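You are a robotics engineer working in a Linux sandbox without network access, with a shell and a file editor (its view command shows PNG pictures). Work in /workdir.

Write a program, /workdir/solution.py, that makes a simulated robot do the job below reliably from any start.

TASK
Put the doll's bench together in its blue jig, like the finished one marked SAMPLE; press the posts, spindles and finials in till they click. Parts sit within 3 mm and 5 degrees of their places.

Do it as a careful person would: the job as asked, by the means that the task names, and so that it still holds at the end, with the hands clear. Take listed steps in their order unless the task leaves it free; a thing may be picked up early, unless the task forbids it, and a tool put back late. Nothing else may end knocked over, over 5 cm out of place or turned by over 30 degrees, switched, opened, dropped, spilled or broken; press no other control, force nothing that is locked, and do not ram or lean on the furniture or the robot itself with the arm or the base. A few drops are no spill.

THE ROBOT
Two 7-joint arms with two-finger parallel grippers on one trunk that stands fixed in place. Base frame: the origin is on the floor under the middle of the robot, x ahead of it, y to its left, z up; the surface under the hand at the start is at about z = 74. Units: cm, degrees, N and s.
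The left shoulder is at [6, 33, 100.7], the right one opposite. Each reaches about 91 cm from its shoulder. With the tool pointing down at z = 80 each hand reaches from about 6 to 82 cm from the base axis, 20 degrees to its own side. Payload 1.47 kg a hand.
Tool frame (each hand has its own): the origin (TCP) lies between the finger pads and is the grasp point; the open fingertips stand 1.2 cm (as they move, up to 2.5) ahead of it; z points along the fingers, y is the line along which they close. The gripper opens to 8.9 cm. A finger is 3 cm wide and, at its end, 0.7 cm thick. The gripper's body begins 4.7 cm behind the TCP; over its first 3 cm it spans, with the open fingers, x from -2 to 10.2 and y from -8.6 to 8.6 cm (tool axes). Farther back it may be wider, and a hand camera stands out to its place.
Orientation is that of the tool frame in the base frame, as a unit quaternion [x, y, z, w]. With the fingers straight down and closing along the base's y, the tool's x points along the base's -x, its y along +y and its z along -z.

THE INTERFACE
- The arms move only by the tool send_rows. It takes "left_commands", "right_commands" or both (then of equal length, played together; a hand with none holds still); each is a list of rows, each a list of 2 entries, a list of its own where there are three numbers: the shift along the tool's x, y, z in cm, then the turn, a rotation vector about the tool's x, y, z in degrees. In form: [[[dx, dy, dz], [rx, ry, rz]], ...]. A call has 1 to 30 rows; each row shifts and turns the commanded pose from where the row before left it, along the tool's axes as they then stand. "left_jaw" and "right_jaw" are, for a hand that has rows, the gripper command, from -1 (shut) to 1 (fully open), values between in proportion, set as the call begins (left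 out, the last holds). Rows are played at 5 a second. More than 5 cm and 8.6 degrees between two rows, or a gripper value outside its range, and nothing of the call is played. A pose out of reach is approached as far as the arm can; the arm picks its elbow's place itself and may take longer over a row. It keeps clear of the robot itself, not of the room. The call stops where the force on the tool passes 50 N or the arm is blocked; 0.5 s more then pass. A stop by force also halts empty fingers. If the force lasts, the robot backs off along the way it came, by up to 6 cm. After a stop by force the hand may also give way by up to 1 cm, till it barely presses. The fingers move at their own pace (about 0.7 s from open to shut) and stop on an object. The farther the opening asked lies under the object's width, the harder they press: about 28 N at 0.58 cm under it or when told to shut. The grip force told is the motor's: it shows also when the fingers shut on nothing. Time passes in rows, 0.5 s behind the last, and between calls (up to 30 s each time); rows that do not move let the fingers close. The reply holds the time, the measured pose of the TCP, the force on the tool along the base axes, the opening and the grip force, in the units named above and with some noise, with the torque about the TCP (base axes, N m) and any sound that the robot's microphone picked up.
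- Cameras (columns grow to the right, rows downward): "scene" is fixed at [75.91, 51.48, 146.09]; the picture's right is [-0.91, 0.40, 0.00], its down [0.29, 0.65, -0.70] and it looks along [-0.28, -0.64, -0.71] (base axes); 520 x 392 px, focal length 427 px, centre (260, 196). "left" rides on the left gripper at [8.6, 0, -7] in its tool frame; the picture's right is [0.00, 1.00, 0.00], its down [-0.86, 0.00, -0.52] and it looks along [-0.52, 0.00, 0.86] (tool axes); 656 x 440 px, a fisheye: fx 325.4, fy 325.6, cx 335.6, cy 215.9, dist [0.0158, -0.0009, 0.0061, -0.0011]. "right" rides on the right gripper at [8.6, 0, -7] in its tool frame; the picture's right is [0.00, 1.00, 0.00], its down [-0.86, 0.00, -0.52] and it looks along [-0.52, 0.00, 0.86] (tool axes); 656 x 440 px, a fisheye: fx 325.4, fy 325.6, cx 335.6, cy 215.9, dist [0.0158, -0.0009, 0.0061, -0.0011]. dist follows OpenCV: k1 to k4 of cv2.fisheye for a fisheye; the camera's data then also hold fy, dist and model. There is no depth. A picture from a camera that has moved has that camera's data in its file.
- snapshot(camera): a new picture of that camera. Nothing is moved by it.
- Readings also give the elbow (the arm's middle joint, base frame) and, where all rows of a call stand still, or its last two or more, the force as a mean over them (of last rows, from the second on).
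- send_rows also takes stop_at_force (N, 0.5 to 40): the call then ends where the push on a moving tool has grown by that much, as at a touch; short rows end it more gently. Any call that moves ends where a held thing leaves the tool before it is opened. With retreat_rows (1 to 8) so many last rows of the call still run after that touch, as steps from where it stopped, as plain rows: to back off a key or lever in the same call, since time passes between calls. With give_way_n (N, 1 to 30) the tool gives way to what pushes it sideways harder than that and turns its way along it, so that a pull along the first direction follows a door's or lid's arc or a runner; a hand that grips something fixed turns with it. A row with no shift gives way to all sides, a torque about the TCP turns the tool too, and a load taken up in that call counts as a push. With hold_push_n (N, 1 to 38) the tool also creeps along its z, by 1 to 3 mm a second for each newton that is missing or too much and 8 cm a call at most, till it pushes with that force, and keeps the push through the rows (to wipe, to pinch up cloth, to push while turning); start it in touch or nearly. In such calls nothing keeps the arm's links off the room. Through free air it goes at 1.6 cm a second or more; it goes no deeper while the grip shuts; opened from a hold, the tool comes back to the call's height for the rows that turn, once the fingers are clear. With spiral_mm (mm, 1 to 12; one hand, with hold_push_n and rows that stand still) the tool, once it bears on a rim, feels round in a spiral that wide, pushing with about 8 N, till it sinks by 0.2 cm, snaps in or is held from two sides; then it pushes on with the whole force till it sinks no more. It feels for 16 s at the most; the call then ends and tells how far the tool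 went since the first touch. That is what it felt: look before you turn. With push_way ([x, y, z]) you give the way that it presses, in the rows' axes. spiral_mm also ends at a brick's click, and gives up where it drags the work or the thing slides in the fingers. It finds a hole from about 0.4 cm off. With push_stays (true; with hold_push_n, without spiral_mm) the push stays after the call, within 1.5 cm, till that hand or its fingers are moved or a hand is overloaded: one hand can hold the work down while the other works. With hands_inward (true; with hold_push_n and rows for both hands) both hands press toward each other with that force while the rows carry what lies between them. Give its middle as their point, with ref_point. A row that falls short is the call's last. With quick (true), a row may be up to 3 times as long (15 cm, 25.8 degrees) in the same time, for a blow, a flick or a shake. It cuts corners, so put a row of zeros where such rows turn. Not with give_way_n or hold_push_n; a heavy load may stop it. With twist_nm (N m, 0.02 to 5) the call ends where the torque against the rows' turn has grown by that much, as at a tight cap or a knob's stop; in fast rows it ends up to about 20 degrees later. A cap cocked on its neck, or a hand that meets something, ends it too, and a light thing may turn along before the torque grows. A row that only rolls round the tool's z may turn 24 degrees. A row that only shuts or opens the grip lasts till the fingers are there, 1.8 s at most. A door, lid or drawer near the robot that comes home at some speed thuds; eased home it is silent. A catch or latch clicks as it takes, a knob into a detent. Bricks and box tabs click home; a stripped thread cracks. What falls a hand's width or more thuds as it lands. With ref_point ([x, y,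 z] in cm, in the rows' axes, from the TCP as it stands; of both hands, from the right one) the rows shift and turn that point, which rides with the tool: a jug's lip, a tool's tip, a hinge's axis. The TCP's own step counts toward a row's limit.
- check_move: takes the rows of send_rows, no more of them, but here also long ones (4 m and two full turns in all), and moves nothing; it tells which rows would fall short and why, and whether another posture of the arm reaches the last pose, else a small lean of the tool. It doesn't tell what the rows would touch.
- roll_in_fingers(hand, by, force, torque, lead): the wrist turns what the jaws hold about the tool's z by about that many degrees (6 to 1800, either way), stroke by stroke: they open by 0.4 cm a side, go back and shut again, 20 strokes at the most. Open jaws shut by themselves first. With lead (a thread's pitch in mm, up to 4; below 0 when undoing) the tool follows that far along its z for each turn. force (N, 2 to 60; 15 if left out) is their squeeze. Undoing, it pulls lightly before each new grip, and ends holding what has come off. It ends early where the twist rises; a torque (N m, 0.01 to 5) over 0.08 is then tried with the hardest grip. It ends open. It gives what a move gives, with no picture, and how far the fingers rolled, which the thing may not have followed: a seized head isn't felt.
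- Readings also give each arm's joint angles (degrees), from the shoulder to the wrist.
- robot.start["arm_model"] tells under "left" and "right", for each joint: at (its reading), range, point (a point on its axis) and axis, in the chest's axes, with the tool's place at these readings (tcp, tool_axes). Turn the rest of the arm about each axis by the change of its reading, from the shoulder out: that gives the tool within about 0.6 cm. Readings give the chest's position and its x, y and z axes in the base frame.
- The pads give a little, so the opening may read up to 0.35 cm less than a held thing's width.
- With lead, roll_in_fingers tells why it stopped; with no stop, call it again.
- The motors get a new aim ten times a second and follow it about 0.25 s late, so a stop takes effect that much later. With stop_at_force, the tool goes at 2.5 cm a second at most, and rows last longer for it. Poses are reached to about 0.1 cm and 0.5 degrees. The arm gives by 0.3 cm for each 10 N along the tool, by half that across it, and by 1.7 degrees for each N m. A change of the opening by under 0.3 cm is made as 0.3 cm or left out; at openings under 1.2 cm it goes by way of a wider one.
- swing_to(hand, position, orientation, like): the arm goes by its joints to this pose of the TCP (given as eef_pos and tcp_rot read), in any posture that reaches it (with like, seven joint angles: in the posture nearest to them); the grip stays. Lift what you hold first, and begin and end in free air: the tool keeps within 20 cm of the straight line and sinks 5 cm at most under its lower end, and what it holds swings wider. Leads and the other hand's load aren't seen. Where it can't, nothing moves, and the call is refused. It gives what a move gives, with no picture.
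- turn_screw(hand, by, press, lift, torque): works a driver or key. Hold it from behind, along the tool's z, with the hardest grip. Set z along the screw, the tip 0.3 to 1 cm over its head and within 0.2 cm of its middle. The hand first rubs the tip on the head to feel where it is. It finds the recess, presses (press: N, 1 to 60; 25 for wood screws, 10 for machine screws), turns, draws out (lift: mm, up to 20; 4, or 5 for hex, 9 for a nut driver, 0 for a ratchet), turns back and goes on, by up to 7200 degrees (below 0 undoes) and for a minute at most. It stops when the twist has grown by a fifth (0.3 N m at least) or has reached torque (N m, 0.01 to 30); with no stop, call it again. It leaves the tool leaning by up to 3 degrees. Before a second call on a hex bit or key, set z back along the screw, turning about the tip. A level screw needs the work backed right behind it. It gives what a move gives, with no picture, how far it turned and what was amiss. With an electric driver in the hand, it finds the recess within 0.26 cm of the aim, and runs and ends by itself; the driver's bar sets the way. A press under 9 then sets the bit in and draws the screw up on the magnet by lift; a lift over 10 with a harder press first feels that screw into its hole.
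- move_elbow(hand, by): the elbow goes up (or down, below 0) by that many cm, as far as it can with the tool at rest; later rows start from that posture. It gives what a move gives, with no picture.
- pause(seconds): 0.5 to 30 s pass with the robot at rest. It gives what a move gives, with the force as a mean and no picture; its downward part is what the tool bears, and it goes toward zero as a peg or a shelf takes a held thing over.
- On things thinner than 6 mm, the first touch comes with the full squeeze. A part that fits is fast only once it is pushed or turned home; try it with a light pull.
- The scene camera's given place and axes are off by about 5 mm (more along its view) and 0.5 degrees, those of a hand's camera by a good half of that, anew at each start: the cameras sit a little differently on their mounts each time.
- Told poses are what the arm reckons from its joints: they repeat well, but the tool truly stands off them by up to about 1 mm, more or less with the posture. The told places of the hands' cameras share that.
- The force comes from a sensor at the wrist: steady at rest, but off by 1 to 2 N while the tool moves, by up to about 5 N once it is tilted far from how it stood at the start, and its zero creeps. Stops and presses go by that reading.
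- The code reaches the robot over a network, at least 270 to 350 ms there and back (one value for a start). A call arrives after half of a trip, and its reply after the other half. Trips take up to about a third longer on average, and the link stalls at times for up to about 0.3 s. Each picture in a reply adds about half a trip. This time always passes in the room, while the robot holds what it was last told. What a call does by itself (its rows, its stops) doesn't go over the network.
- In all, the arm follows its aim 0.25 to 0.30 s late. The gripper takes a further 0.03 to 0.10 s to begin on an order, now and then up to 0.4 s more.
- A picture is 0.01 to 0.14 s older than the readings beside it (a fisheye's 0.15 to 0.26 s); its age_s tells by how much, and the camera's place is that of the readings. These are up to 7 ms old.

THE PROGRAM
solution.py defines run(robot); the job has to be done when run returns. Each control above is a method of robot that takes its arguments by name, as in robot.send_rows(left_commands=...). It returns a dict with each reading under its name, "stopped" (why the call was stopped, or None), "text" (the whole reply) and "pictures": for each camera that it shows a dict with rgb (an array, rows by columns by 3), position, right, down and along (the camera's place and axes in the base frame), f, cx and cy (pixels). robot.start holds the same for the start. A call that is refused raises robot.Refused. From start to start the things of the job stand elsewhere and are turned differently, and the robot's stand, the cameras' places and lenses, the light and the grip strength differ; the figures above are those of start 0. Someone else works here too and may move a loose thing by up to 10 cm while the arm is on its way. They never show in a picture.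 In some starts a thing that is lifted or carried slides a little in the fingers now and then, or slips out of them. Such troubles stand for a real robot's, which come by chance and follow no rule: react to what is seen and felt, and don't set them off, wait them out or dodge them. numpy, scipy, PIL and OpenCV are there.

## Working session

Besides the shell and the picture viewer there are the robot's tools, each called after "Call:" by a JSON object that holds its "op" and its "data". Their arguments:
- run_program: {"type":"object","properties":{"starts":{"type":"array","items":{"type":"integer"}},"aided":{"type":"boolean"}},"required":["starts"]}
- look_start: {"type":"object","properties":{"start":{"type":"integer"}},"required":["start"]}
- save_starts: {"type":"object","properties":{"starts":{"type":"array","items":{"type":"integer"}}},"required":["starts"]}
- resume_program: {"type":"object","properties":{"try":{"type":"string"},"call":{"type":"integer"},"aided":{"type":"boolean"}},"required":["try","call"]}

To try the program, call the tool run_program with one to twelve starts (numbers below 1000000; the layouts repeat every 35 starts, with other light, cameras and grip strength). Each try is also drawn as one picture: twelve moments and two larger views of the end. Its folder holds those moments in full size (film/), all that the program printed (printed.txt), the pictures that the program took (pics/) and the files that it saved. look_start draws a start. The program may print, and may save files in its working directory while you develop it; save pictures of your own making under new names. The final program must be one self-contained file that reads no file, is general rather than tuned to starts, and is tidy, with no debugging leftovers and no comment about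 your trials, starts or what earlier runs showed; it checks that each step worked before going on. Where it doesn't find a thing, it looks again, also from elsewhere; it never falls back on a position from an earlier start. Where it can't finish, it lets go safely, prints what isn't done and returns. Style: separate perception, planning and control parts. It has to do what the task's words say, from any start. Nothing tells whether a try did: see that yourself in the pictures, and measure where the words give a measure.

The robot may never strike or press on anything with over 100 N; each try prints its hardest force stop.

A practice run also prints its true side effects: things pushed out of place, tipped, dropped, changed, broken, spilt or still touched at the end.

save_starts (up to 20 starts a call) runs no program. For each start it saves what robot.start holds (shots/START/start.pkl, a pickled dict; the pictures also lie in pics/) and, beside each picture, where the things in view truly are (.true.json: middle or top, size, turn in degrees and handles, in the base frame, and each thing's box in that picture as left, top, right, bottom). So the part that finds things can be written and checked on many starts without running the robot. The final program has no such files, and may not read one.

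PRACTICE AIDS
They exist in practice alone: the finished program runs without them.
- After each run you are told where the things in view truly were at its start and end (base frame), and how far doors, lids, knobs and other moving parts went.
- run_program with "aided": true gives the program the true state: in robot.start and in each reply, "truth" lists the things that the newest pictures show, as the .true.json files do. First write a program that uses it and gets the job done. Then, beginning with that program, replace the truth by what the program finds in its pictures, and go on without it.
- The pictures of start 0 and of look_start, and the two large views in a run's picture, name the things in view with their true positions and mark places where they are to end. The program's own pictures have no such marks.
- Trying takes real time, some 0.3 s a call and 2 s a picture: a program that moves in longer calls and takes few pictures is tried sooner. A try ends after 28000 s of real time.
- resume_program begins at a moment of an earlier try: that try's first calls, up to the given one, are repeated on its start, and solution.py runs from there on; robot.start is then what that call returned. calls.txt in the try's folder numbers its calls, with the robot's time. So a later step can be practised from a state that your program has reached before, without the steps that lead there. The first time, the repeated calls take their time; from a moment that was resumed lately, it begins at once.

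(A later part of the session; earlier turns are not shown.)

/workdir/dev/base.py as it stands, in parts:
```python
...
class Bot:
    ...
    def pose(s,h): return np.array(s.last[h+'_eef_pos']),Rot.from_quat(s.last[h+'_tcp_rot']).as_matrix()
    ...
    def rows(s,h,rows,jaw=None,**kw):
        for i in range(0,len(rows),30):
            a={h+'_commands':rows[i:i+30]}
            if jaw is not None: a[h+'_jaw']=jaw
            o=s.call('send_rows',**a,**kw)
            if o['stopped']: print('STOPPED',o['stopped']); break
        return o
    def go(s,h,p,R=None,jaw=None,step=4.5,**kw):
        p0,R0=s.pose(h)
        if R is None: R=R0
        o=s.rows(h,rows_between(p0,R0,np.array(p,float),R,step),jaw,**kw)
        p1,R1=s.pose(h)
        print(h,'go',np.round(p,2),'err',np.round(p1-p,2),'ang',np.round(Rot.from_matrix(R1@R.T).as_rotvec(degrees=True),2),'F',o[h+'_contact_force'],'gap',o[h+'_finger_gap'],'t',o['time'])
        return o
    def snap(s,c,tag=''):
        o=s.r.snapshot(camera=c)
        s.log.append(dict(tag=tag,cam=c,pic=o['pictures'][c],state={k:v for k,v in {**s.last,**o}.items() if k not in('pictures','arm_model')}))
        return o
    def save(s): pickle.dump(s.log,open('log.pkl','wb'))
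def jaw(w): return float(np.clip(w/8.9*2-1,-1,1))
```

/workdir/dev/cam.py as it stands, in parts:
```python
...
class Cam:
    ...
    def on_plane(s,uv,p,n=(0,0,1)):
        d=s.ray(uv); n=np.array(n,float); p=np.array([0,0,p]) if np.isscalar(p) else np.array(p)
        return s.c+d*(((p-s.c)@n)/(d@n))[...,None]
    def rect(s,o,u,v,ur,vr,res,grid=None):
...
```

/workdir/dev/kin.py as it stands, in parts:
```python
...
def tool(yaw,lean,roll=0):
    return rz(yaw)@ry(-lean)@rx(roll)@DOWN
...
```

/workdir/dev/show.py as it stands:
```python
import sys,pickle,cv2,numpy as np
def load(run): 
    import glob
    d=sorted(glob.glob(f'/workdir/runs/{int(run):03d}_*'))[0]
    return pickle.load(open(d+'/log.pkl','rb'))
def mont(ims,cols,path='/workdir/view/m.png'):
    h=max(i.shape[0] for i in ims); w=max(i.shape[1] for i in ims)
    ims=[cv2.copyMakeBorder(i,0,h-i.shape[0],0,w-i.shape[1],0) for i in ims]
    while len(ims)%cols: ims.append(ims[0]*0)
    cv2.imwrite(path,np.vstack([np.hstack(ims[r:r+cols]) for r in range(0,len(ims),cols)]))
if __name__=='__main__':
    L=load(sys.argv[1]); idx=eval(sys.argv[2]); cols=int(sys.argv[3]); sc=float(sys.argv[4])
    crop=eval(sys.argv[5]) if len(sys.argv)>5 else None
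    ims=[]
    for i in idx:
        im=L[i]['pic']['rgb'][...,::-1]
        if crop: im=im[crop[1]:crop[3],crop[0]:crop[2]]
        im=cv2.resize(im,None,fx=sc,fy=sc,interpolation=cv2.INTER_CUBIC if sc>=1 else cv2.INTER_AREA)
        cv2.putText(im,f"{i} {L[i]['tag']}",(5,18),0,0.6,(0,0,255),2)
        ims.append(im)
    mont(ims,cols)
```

Call:
{"op": "run_program", "data": {"starts": [0]}}

```text
start 0: the program ran to its end; ended at 87 s after 51 calls; force stops 0; side effects: none; picture: runs/006_start0/film.png
truly, at the start (base frame, cm): blue leg jig middle [62.5, -8.0, 76.7], turned -90.0 degrees; doll bench leg middle [55.0, 24.2, 79.4], turned -90.0 degrees; doll bench leg middle [55.0, 19.8, 79.4], turned -90.0 degrees; doll bench leg middle [55.0, 15.4, 79.4], turned -90.0 degrees; doll bench leg middle [55.0, 11.0, 79.4], turned -90.0 degrees; doll bench seat middle [43.4, 0.6, 75.4], turned 103.0 degrees; crest rail middle [73.7, 6.2, 76.3], turned -81.0 degrees; pale back spindle middle [68.0, -25.5, 79.6], turned -90.0 degrees; pale back spindle middle [68.0, -29.9, 79.6], turned -90.0 degrees; pale back spindle middle [68.0, -34.3, 79.6], turned -90.0 degrees; pale back spindle middle [68.0, -38.7, 79.6], turned -90.0 degrees; pale back spindle middle [68.0, -43.1, 79.6], turned -90.0 degrees; thick back post middle [68.0, 21.0, 79.6], turned -90.0 degrees; thick back post middle [68.0, 15.0, 79.6], turned -90.0 degrees; acorn finial middle [56.5, -40.4, 75.7], turned -115.0 degrees; acorn finial middle [49.0, -17.4, 75.7], turned -109.0 degrees
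truly, at the end (base frame, cm): blue leg jig middle [62.5, -8.0, 76.7], turned -90.0 degrees; doll bench leg middle [55.0, 24.2, 79.4], turned -90.0 degrees; doll bench leg middle [55.0, 19.8, 79.4], turned -90.0 degrees; doll bench leg middle [55.0, 15.4, 79.4], turned -90.0 degrees; doll bench leg middle [60.1, -0.7, 82.0], turned -74.0 degrees; doll bench seat middle [35.9, 9.9, 74.8], turned 90.0 degrees; crest rail middle [73.7, 6.2, 76.3], turned -81.0 degrees; pale back spindle middle [68.0, -25.5, 79.6], turned -90.0 degrees; pale back spindle middle [68.0, -29.9, 79.6], turned -90.0 degrees; pale back spindle middle [68.0, -34.3, 79.6], turned -90.0 degrees; pale back spindle middle [68.0, -38.7, 79.6], turned -90.0 degrees; pale back spindle middle [68.0, -43.1, 79.6], turned -90.0 degrees; thick back post middle [68.0, 21.0, 79.6], turned -90.0 degrees; thick back post middle [68.0, 15.0, 79.6], turned -90.0 degrees; acorn finial middle [56.5, -40.4, 75.7], turned -115.0 degrees; acorn finial middle [49.0, -17.4, 75.7], turned -109.0 degrees
4] err [0.11 0.02 0.32] ang [ 0.04 -0.32  0.07] F [-0.7, 0.8, 3.2] gap 7.49 t 43.8
   q [34.7, 23.4, 6.2, 123.0, -4.7, 33.7, -32.6]
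left go [ 43.4   0.6 105. ] err [-0.07  0.04 -0.41] ang [-0.09  0.81 -0.25] F [-0.2, 0.3, -1.3] gap 5.88 t 48.5
left go [ 43.4   5.  108. ] err [ 0.11 -0.04  0.  ] ang [-0.19  0.   -0.11] F [-0.8, 1.3, -0.6] gap 5.88 t 52.0
   q [31.0, -10.2, -22.7, 138.5, 88.6, 77.8, -128.8]
right go [ 43  -9 102] err [-0.06  0.02  0.  ] ang [-0.09 -0.    0.  ] F [-0.2, -1.1, 1.0] gap 8.88 t 53.7
   q [101.3, -98.3, -102.5, 142.1, 43.9, 43.1, -141.0]
right go [ 42 -25  97] err [ 0.02  0.03 -0.01] ang [-0.18  0.11 -0.15] F [-0.1, -0.9, 0.7] gap 8.88 t 55.8
   q [82.2, -88.5, -113.9, 135.4, 31.8, 70.8, -129.3]
left go [ 43.4   0.6 100. ] err [-0.04  0.02 -0.03] ang [0.32 0.04 0.07] F [0.2, 0.2, -0.1] gap 5.88 t 58.9
left go [36 10 80] err [-0.06 -0.03 -0.03] ang [-0.16  0.    0.  ] F [-0.3, 0.0, -0.7] gap 5.88 t 61.0
STOPPED stopped in row 2 (left hand): the force on the tool changed by as much as was asked; the commanded pose now lies on the row's line, as far along as the tool got
left go [36 10 75] err [-0.02 -0.1   1.65] ang [-0.24  0.08  0.08] F [0.1, 0.1, -0.8] gap 5.81 t 63.6
left go [36 10 95] err [-0.02  0.02  0.08] ang [ 0.32 -0.    0.08] F [0.4, 0.2, -0.2] gap 8.83 t 67.8
left go [55 11 92] err [ 0.09 -0.15  0.03] ang [ 0.01 -0.29 -0.25] F [0.4, -0.2, 0.7] gap 3.53 t 70.5
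   q [23.2, 9.1, 4.7, 117.2, -16.9, 44.5, -121.3]
left go [55.  11.  82.5] err [-0.07  0.06 -0.05] ang [-0.37  0.35 -0.06] F [0.8, -0.5, 1.0] gap 3.55 t 71.9
1.56
left go [55.  11.  84.5] err [ 0.04 -0.01  0.  ] ang [ 0.14  0.1  -0.01] F [0.3, 0.2, 0.0] gap 1.56 t 75.9
left go [55 11 88] err [-0.07 -0.08 -0.05] ang [ 0.14  0.1  -0.01] F [0.0, 0.1, 0.0] gap 1.56 t 76.9
left go [60.65  0.2  87.  ] err [0.12 0.07 0.  ] ang [-0.11 -0.08  0.31] F [0.2, 0.1, -0.3] gap 1.56 t 79.0
left go [60.65  0.2  86.2 ] err [-0.04  0.02 -0.02] ang [-0.02 -0.16 -0.27] F [0.3, -0.2, 0.2] gap 1.56 t 80.6
left go [60.65  0.2  85.7 ] err [ 0.03 -0.03  0.19] ang [0.06 0.3  0.35] F [-0.3, 0.4, 1.9] gap 1.56 t 81.7
STOPPED stopped in row 1 (left hand): the force on the tool changed by as much as was asked; the commanded pose now lies on the row's line, as far along as the tool got
left go [60.65  0.2  85.2 ] err [ 0.01 -0.08  0.68] ang [0.24 0.1  0.14] F [0.0, 0.0, 1.6] gap 1.56 t 83.0
left go [60.65  0.2  92.  ] err [-0.04  0.   -0.02] ang [0.13 0.08 0.12] F [0.1, -0.4, 0.4] gap 3.43 t 86.9
```

```bash
cd /workdir && python3 dev/show.py 6 "[1,3,4,6,8,10,11,12,13]" 3 1
```

```text
(no output)
```

View /workdir/view/m.png

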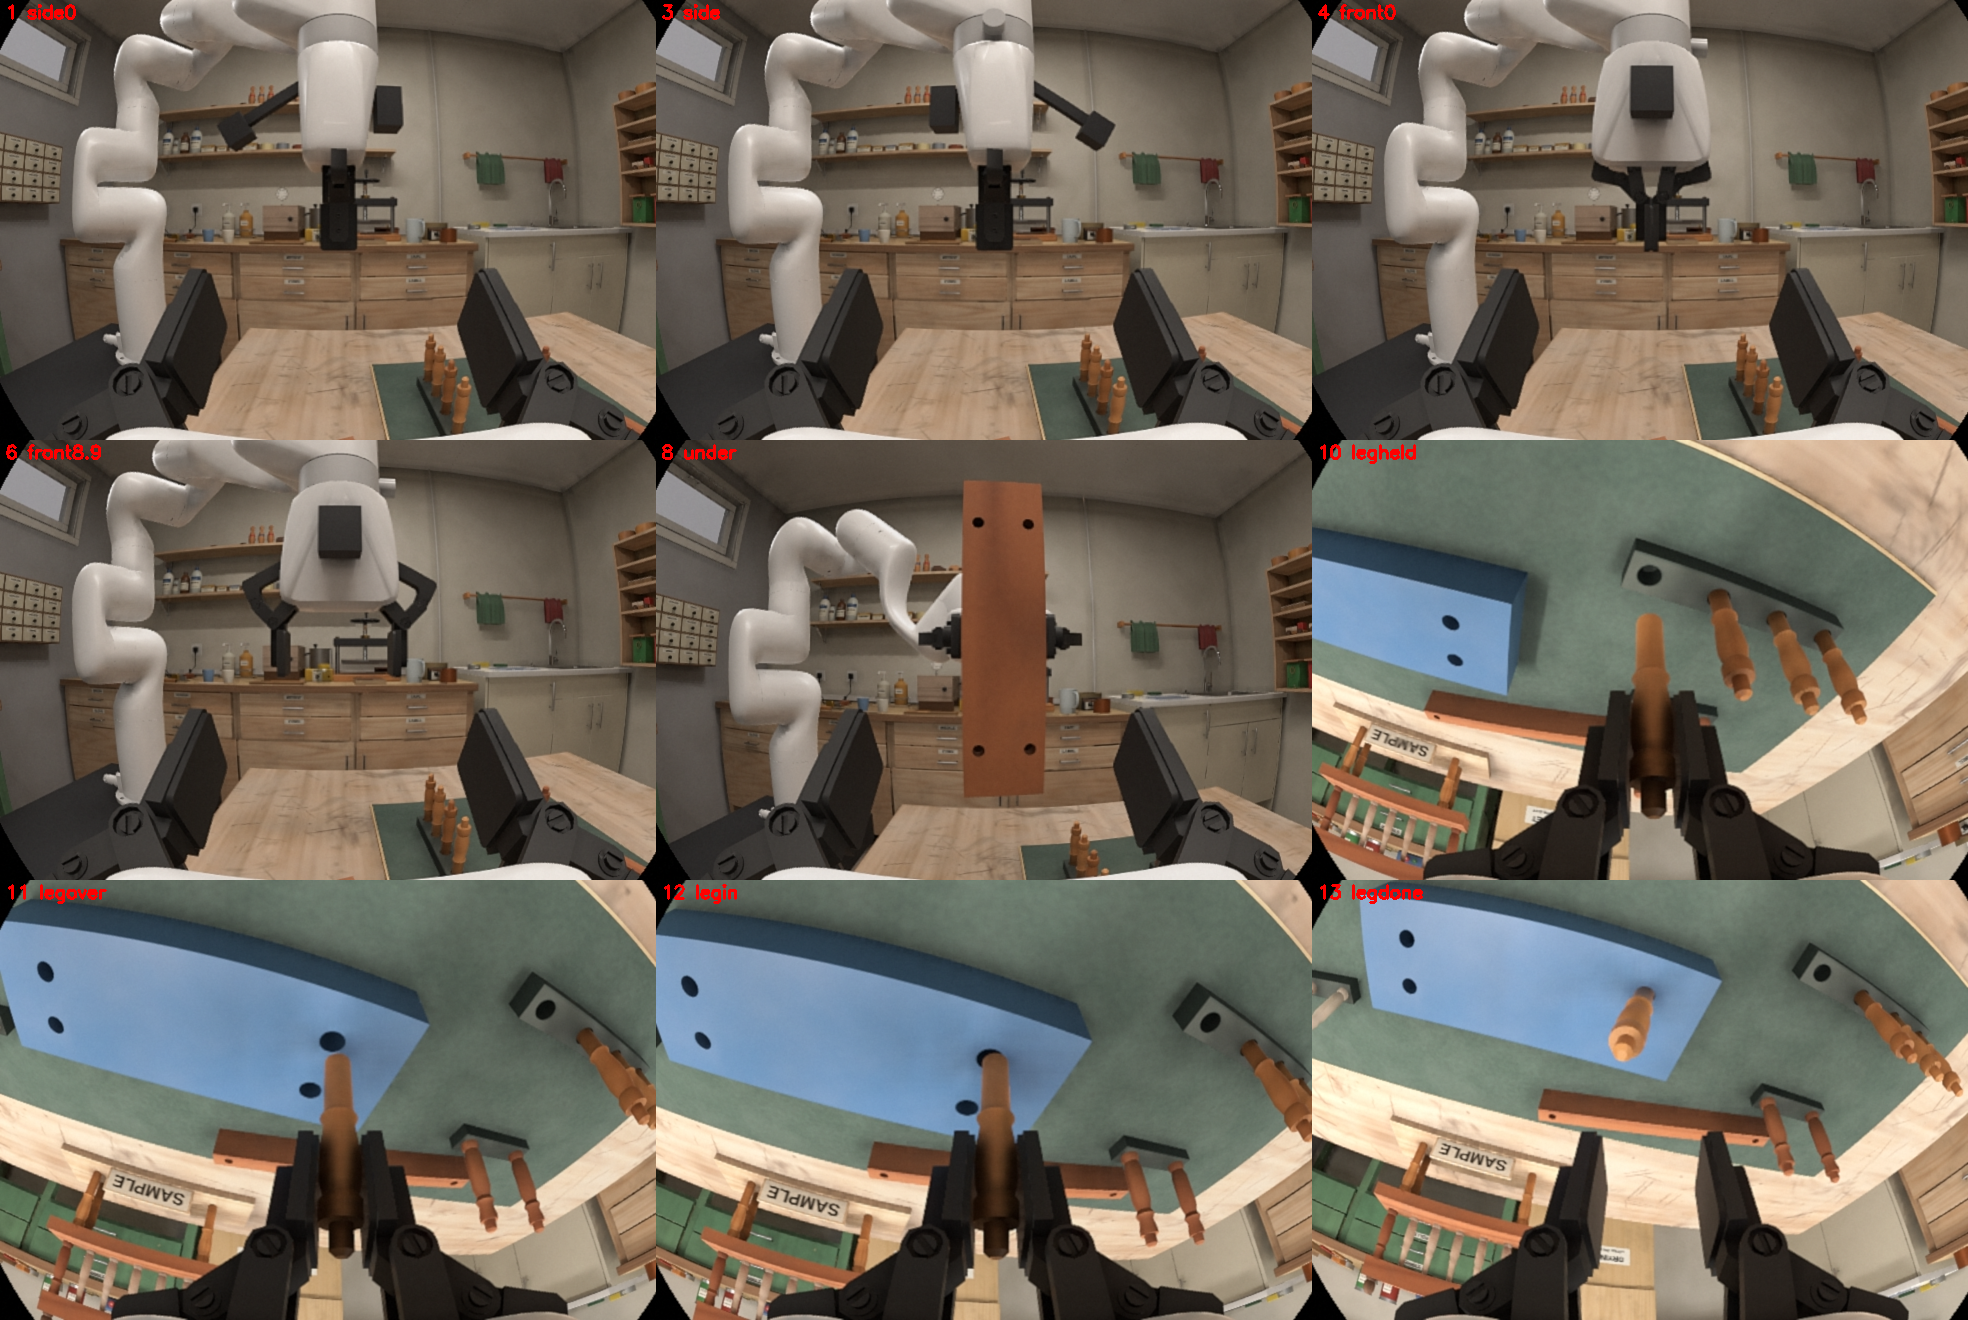

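```bash
cd /workdir/dev && python3 -c "
from cam import *; from show import *
from scipy.spatial.transform import Rotation as Rot
L=load(6); C=[Cam(l['pic']) for l in L]
def T(i,h='left'): s=L[i]['state']; return np.array(s[h+'_eef_pos']),Rot.from_quat(s[h+'_tcp_rot']).as_matrix()
ims=[]
p,R=T(3); ims.append(C[3].rect(p,R[:,0],R[:,2],(-8,13),(-22,4),24,2))
for i in (5,6):
    p,R=T(i); ims.append(C[i].rect(p,R[:,1],R[:,2],(-10,10),(-22,4),24,2))
p,R=T(8); ims.append(C[8].rect(p+R[:,2]*2.62,R[:,1],R[:,0],(-5,5),(-13,13),24,1))
mont(ims,4)
c=C[8]; g=c.rgb.max(2); n,lab,st,ce=cv2.connectedComponentsWithStats((g<55).astype(np.uint8))
for i in range(1,n):
    if 50<st[i,4]<200 and 300<ce[i,0]<390:
        yy,xx=np.nonzero(lab==i); P=(c.on_plane(np.c_[xx,yy],p+R[:,2]*2.62,R[:,2])-p)@R; print(np.round(P.mean(0),2),np.round(4*P.std(0),2),st[i,4])
"
```

```text
[8.41 1.55 2.62] [0.75 0.76 0.  ] 79
[ 8.3  -2.03  2.62] [0.72 0.72 0.  ] 71
[-7.72 -2.19  2.62] [0.72 0.73 0.  ] 77
[-7.82  1.45  2.62] [0.7  0.79 0.  ] 76
```

View /workdir/view/m.png

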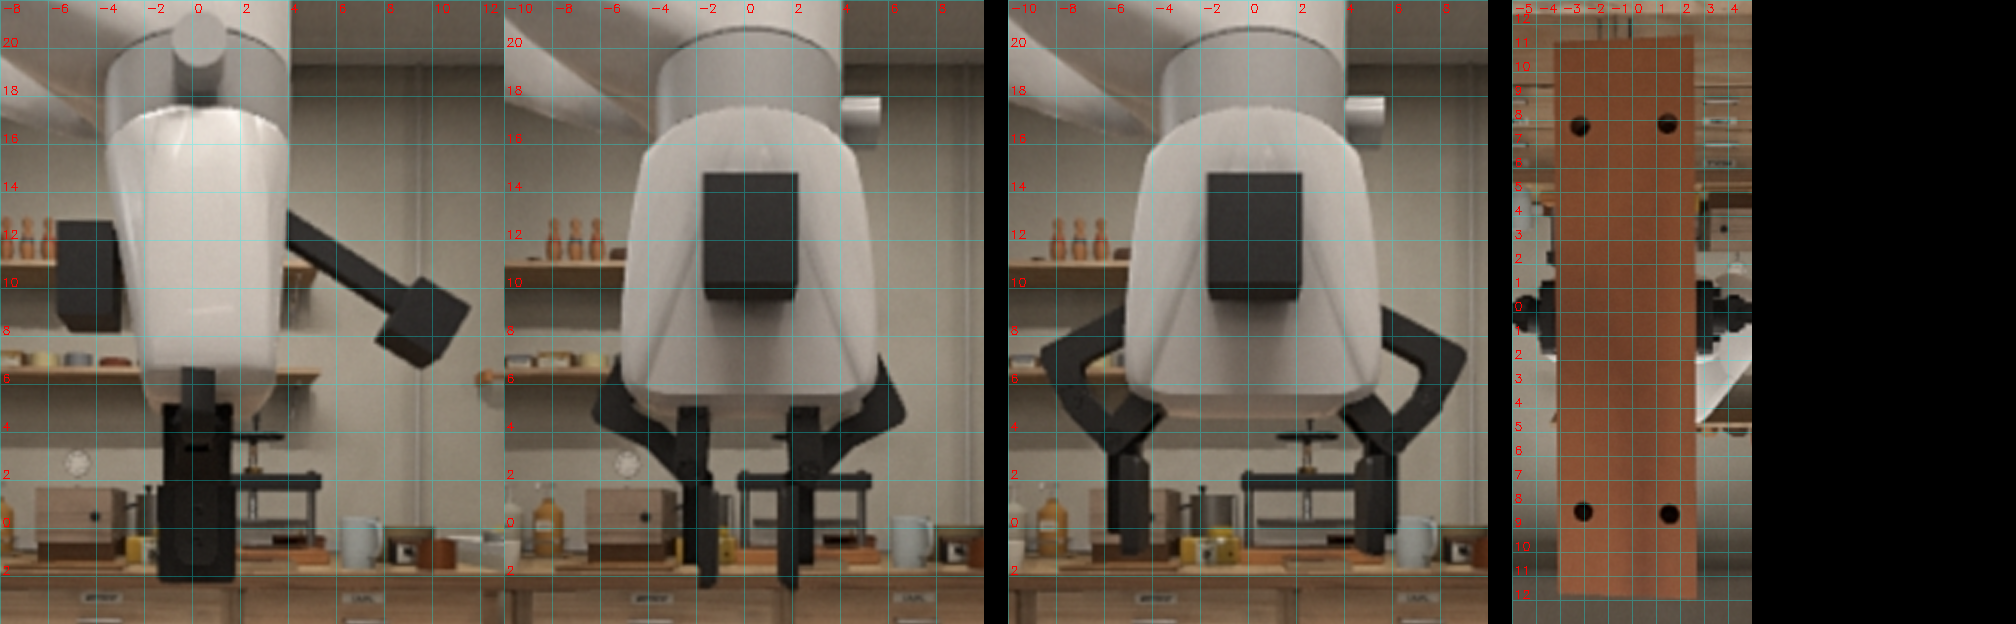

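```bash
cd /workdir && cat > dev/e3.py <<'E'
def run(robot):
    b=Bot(robot)
    R=tool(20,15)
    b.go('right',[40,-45,102],tool(-30,0))
    b.go('left',[55,11,92],R,jaw=jaw(3.5))
    for k in range(2):
        o=b.rows('left',[Z]*2); print('  zero',o['left_eef_pos'],o['left_tcp_rot'])
    for k in range(3): b.go('left',[55,11,92],R)
    for d in (0.03,0.03,0.03,0.03,-0.03,-0.03,-0.03,-0.03,0.1,-0.1,0.3,-0.3):
        p0,R0=b.pose('left'); o=b.rows('left',[[(R0.T@[d,0,0]).tolist(),[0,0,0]],Z]); print('  step',d,np.round(b.pose('left')[0]-p0,2))
    down=(R.T@[0,0,-1]).tolist()
    for (y,hole,off) in ((11,(64.3,0),(0,0)),(15.4,(60.7,0),(0.2,0.15))):
        b.go('left',[55,y,92],R);b.go('left',[55,y,82.5],R); b.go('left',[55,y,82.5],R)
        g=b.pose('left')[0]-[55,y,82.5]
        o=b.rows('left',[Z],-1);print(o['left_finger_gap'],o['left_eef_pos'],o['time'])
        b.go('left',[55,y,84.5],R,step=1); b.go('left',[55,y,93],R)
        t=np.array([hole[0]+off[0],hole[1]+off[1],86.3])+g
        b.go('left',t+[0,0,7],R); b.go('left',t,R); b.go('left',t,R); b.snap('left','over')
        o=b.rows('left',[Z]*3,hold_push_n=10,spiral_mm=5,push_way=down); print({k:v for k,v in o.items() if not k.startswith(('right','chest','text'))})
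        b.snap('left','in')
        o=b.go('left',b.pose('left')[0]-[0,0,3],R,stop_at_force=6)
        b.rows('left',[Z],jaw(3.5))
        b.go('left',b.pose('left')[0]+[0,0,8],R); b.snap('left','done')
    b.save()
E
cat dev/base.py dev/kin.py dev/e3.py > solution.py
```

```text
(no output)
```

Call:
{"op": "run_program", "data": {"starts": [0]}}

```text
start 0: the program ran to its end; ended at 93 s after 51 calls; force stops 0; side effects: none; picture: runs/007_start0/film.png
truly, at the start (base frame, cm): blue leg jig middle [62.5, -8.0, 76.7], turned -90.0 degrees; doll bench leg middle [55.0, 24.2, 79.4], turned -90.0 degrees; doll bench leg middle [55.0, 19.8, 79.4], turned -90.0 degrees; doll bench leg middle [55.0, 15.4, 79.4], turned -90.0 degrees; doll bench leg middle [55.0, 11.0, 79.4], turned -90.0 degrees; doll bench seat middle [43.4, 0.6, 75.4], turned 103.0 degrees; crest rail middle [73.7, 6.2, 76.3], turned -81.0 degrees; pale back spindle middle [68.0, -25.5, 79.6], turned -90.0 degrees; pale back spindle middle [68.0, -29.9, 79.6], turned -90.0 degrees; pale back spindle middle [68.0, -34.3, 79.6], turned -90.0 degrees; pale back spindle middle [68.0, -38.7, 79.6], turned -90.0 degrees; pale back spindle middle [68.0, -43.1, 79.6], turned -90.0 degrees; thick back post middle [68.0, 21.0, 79.6], turned -90.0 degrees; thick back post middle [68.0, 15.0, 79.6], turned -90.0 degrees; acorn finial middle [56.5, -40.4, 75.7], turned -115.0 degrees; acorn finial middle [49.0, -17.4, 75.7], turned -109.0 degrees
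truly, at the end (base frame, cm): blue leg jig middle [61.7, -8.3, 76.7], turned -87.0 degrees; doll bench leg middle [55.0, 24.2, 79.4], turned -90.0 degrees; doll bench leg middle [55.0, 19.8, 79.4], turned -90.0 degrees; doll bench leg middle [50.1, -11.0, 75.8], turned -167.0 degrees; doll bench leg middle [63.1, -0.2, 79.8], turned -82.0 degrees; doll bench seat middle [43.4, 0.6, 75.4], turned 103.0 degrees; crest rail middle [73.7, 6.2, 76.3], turned -81.0 degrees; pale back spindle middle [68.0, -25.5, 79.6], turned -90.0 degrees; pale back spindle middle [68.0, -29.9, 79.6], turned -90.0 degrees; pale back spindle middle [68.0, -34.3, 79.6], turned -90.0 degrees; pale back spindle middle [68.0, -38.7, 79.6], turned -90.0 degrees; pale back spindle middle [68.0, -43.1, 79.6], turned -90.0 degrees; thick back post middle [68.0, 21.0, 79.6], turned -90.0 degrees; thick back post middle [68.0, 15.0, 79.6], turned -90.0 degrees; acorn finial middle [56.5, -40.4, 75.7], turned -115.0 degrees; acorn finial middle [49.0, -17.4, 75.7], turned -109.0 degrees
's line, as far along as the tool got
left go [62.99 -0.35 79.81] err [0.01 0.04 3.  ] ang [ 0.01 -0.16 -0.49] F [-0.5, -0.4, 1.9] gap 1.56 t 55.4
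left go [62.99 -0.31 90.79] err [ 0.03  0.02 -0.01] ang [ 0.16 -0.03  0.01] F [0.3, -0.3, 0.5] gap 3.53 t 57.8
left go [55.  15.4 92. ] err [ 0.05 -0.15 -0.1 ] ang [ 0.16 -0.03  0.01] F [-0.2, -0.2, 0.5] gap 3.53 t 60.7
left go [55.  15.4 82.5] err [-0.01 -0.03  0.03] ang [-0.34  0.13  0.05] F [-0.2, 0.0, 0.5] gap 3.53 t 62.3
left go [55.  15.4 82.5] err [-0.05  0.07  0.03] ang [ 0.07 -0.16 -0.01] F [0.3, -0.3, 0.0] gap 3.53 t 64.2
1.56 [54.97, 15.47, 82.45] 65.4
left go [55.  15.4 84.5] err [-0.01  0.03  0.07] ang [ 0.07 -0.16 -0.01] F [0.7, -0.4, 0.2] gap 1.56 t 66.8
left go [55.  15.4 93. ] err [ 0.05 -0.06  0.  ] ang [ 0.04  0.08 -0.14] F [0.4, -0.1, 0.5] gap 1.56 t 68.2
left go [60.85  0.22 93.33] err [0.08 0.04 0.  ] ang [ 0.16 -0.03  0.01] F [0.9, 0.3, 0.4] gap 1.56 t 69.9
left go [60.85  0.22 86.33] err [-0.02 -0.12  0.08] ang [-0.4  -0.13 -0.07] F [-0.5, 0.0, 3.3] gap 1.56 t 71.1
left go [60.85  0.22 86.33] err [-0.02 -0.    0.09] ang [ 0.08 -0.03 -0.25] F [-0.3, -0.5, 3.7] gap 1.56 t 72.1
STOPPED stopped in row 3 (left hand): it sank and bears again, or is held from two sides; the commanded pose is now the measured one
{'stopped': 'stopped in row 3 (left hand): it sank and bears again, or is held from two sides; the commanded pose is now the measured one', 'time': 87.5, 'left_eef_pos': [60.17, 0.02, 85.82], 'left_tcp_rot': [-0.182, 0.976, 0.029, 0.119], 'left_contact_force': [0.1, 0.1, 1.5], 'left_mean force': [-1.79, -0.54, 7.95], 'left_wrist_torque': [0.04, 0.08, 0.01], 'left_finger_gap': 1.56, 'left_grasp_force': 28.1, 'left_joint angles': [38.1, 32.9, -4.1, 92.4, -13.2, 48.2, -115.9], 'left_elbow': [22.2, 20.82, 122.5], "left joints allow a turn about the tool's z of": [70.0, -330.0], 'the left tool went since the first touch': [-0.68, -0.2, -0.59], 'stopped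 in row 3 (left hand)': 'it sank and bears again, or is held from two sides; the commanded pose is now the measured one', 'pictures': {}}
STOPPED stopped in row 1 (left hand): the force on the tool changed by as much as was asked; the commanded pose now lies on the row's line, as far along as the tool got
left go [6.017e+01 2.000e-02 8.282e+01] err [ 0.04 -0.04  2.99] ang [0.3  1.03 1.1 ] F [0.1, 0.1, 1.0] gap 1.56 t 89.4
left go [ 6.022e+01 -3.000e-02  9.381e+01] err [-0.07  0.07 -0.01] ang [-0.08 -0.07  0.09] F [0.3, 0.0, 0.7] gap 3.43 t 92.0
```

```bash
cd /workdir && head -c 4200 runs/007_start0/printed.txt
```

```text
right go [ 40 -45 102] err [-0.06 -0.02  0.04] ang [ 0.27 -0.31 -0.02] F [-0.3, 0.4, 0.4] gap 8.88 t 1.7
left go [55 11 92] err [-0.03 -0.04  0.06] ang [-0.1   0.04  0.09] F [-0.1, -0.2, 0.5] gap 3.53 t 3.8
  zero [54.97, 10.98, 92.07] [-0.173, 0.976, 0.021, 0.129]
  zero [54.97, 10.98, 92.07] [-0.173, 0.976, 0.021, 0.129]
left go [55 11 92] err [ 0.01  0.07 -0.05] ang [-0.19 -0.09  0.08] F [-0.1, -0.2, 0.5] gap 3.53 t 7.3
left go [55 11 92] err [-0.03 -0.05 -0.07] ang [0.59 0.16 0.07] F [0.2, -0.3, 0.1] gap 3.53 t 8.4
left go [55 11 92] err [0.07 0.01 0.03] ang [-0.19 -0.09  0.08] F [0.2, -0.2, 0.2] gap 3.53 t 9.4
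  step 0.03 [0.01 0.01 0.01]
  step 0.03 [0. 0. 0.]
  step 0.03 [0. 0. 0.]
  step 0.03 [ 0.08 -0.06  0.02]
  step -0.03 [0. 0. 0.]
  step -0.03 [-0.11  0.04 -0.01]
  step -0.03 [ 0.    0.   -0.01]
  step -0.03 [0. 0. 0.]
  step 0.1 [0. 0. 0.]
  step -0.1 [0. 0. 0.]
  step 0.3 [0.26 0.03 0.02]
  step -0.3 [-0.26 -0.03 -0.01]
left go [55 11 92] err [-0.03  0.04  0.06] ang [-0.19 -0.09  0.08] F [0.2, -0.5, 0.6] gap 3.53 t 25.3
left go [55.  11.  82.5] err [0.03 0.02 0.  ] ang [ 0.05  0.31 -0.47] F [0.4, -0.7, 0.5] gap 3.53 t 26.8
left go [55.  11.  82.5] err [-0.06 -0.01 -0.04] ang [ 0.22 -0.37  0.  ] F [0.0, -0.1, 0.5] gap 3.53 t 27.8
1.56 [54.92, 11.0, 82.45] 29.3
left go [55.  11.  84.5] err [ 0.07 -0.02  0.05] ang [-0.03  0.3   0.09] F [-0.1, -0.1, 0.3] gap 1.56 t 30.7
left go [55 11 93] err [-0.05  0.03 -0.1 ] ang [-0.02  0.17  0.22] F [0.6, -0.4, -0.2] gap 1.56 t 31.9
left go [ 6.424e+01 -1.000e-02  9.326e+01] err [-0.05 -0.04  0.07] ang [-0.24 -0.2  -0.3 ] F [0.6, -0.1, 0.9] gap 1.56 t 33.6
left go [ 6.424e+01 -1.000e-02  8.626e+01] err [ 0.07 -0.03  0.12] ang [ 0.19 -0.37  0.22] F [-0.3, 0.0, 0.5] gap 1.56 t 34.8
left go [ 6.424e+01 -1.000e-02  8.626e+01] err [-0.06  0.02 -0.06] ang [0.03 0.54 0.22] F [0.1, -0.2, -0.1] gap 1.56 t 35.9
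{'stopped': None, 'time': 53.6, 'left_eef_pos': [62.99, -0.35, 82.81], 'left_tcp_rot': [-0.168, 0.977, 0.024, 0.131], 'left_contact_force': [1.5, 2.6, 8.5], 'left_mean force': [0.52, -0.82, 7.14], 'left_wrist_torque': [0.1, -0.03, 0.0], 'left_finger_gap': 1.56, 'left_grasp_force': 27.8, 'left_joint angles': [38.5, 39.4, -6.5, 87.7, -11.6, 44.5, -118.9], 'left_elbow': [24.1, 19.37, 120.0], "left joints allow a turn about the tool's z of": [70.0, -330.0], 'the left tool went since the first touch': [-1.19, -0.33, -0.06], 'pictures': {}}
STOPPED stopped in row 1 (left hand): the force on the tool changed by as much as was asked; the commanded pose now lies on the row's line, as far along as the tool got
left go [62.99 -0.35 79.81] err [0.01 0.04 3.  ] ang [ 0.01 -0.16 -0.49] F [-0.5, -0.4, 1.9] gap 1.56 t 55.4
left go [62.99 -0.31 90.79] err [ 0.03  0.02 -0.01] ang [ 0.16 -0.03  0.01] F [0.3, -0.3, 0.5] gap 3.53 t 57.8
left go [55.  15.4 92. ] err [ 0.05 -0.15 -0.1 ] ang [ 0.16 -0.03  0.01] F [-0.2, -0.2, 0.5] gap 3.53 t 60.7
left go [55.  15.4 82.5] err [-0.01 -0.03  0.03] ang [-0.34  0.13  0.05] F [-0.2, 0.0, 0.5] gap 3.53 t 62.3
left go [55.  15.4 82.5] err [-0.05  0.07  0.03] ang [ 0.07 -0.16 -0.01] F [0.3, -0.3, 0.0] gap 3.53 t 64.2
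1.56 [54.97, 15.47, 82.45] 65.4
left go [55.  15.4 84.5] err [-0.01  0.03  0.07] ang [ 0.07 -0.16 -0.01] F [0.7, -0.4, 0.2] gap 1.56 t 66.8
left go [55.  15.4 93. ] err [ 0.05 -0.06  0.  ] ang [ 0.04  0.08 -0.14] F [0.4, -0.1, 0.5] gap 1.56 t 68.2
left go [60.85  0.22 93.33] err [0.08 0.04 0.  ] ang [ 0.16 -0.03  0.01] F [0.9, 0.3, 0.4] gap 1.56 t 69.9
left go [60.85  0.22 86.33] err [-0.02 -0.12  0.08] ang [-0.4  -0.13 -0.07] F [-0.5, 0.0, 3.3] gap 1.56 t 71.1
left go [60.85  0.22 86.33] err [-0.02 -0.    0.09] ang [ 0.08 -0.03 -0.25] F [-0.3, -0.5, 3.7] gap 1.56 t 72.1
STOPPED stopped in row 3 (left hand): it sank and bears again, or is held from two sides; the commanded pose is now the measured one
{'stopped': 'stopped in row 3 (left hand): it sank and bears again, or is held from two sides; the commanded pose is now the measured one', 'time': 87.5, 'left_eef_pos': [60.17, 0.02, 85.82], 'left_tcp_rot': [-0.182, 0.976, 0.029, 0.119], 'left_contact_force': [0.1, 0.1, 1.5], 'left_mean force': [-1.79, -0.54, 7.95], 'left_wrist_torque': [0.04, 0.08
```

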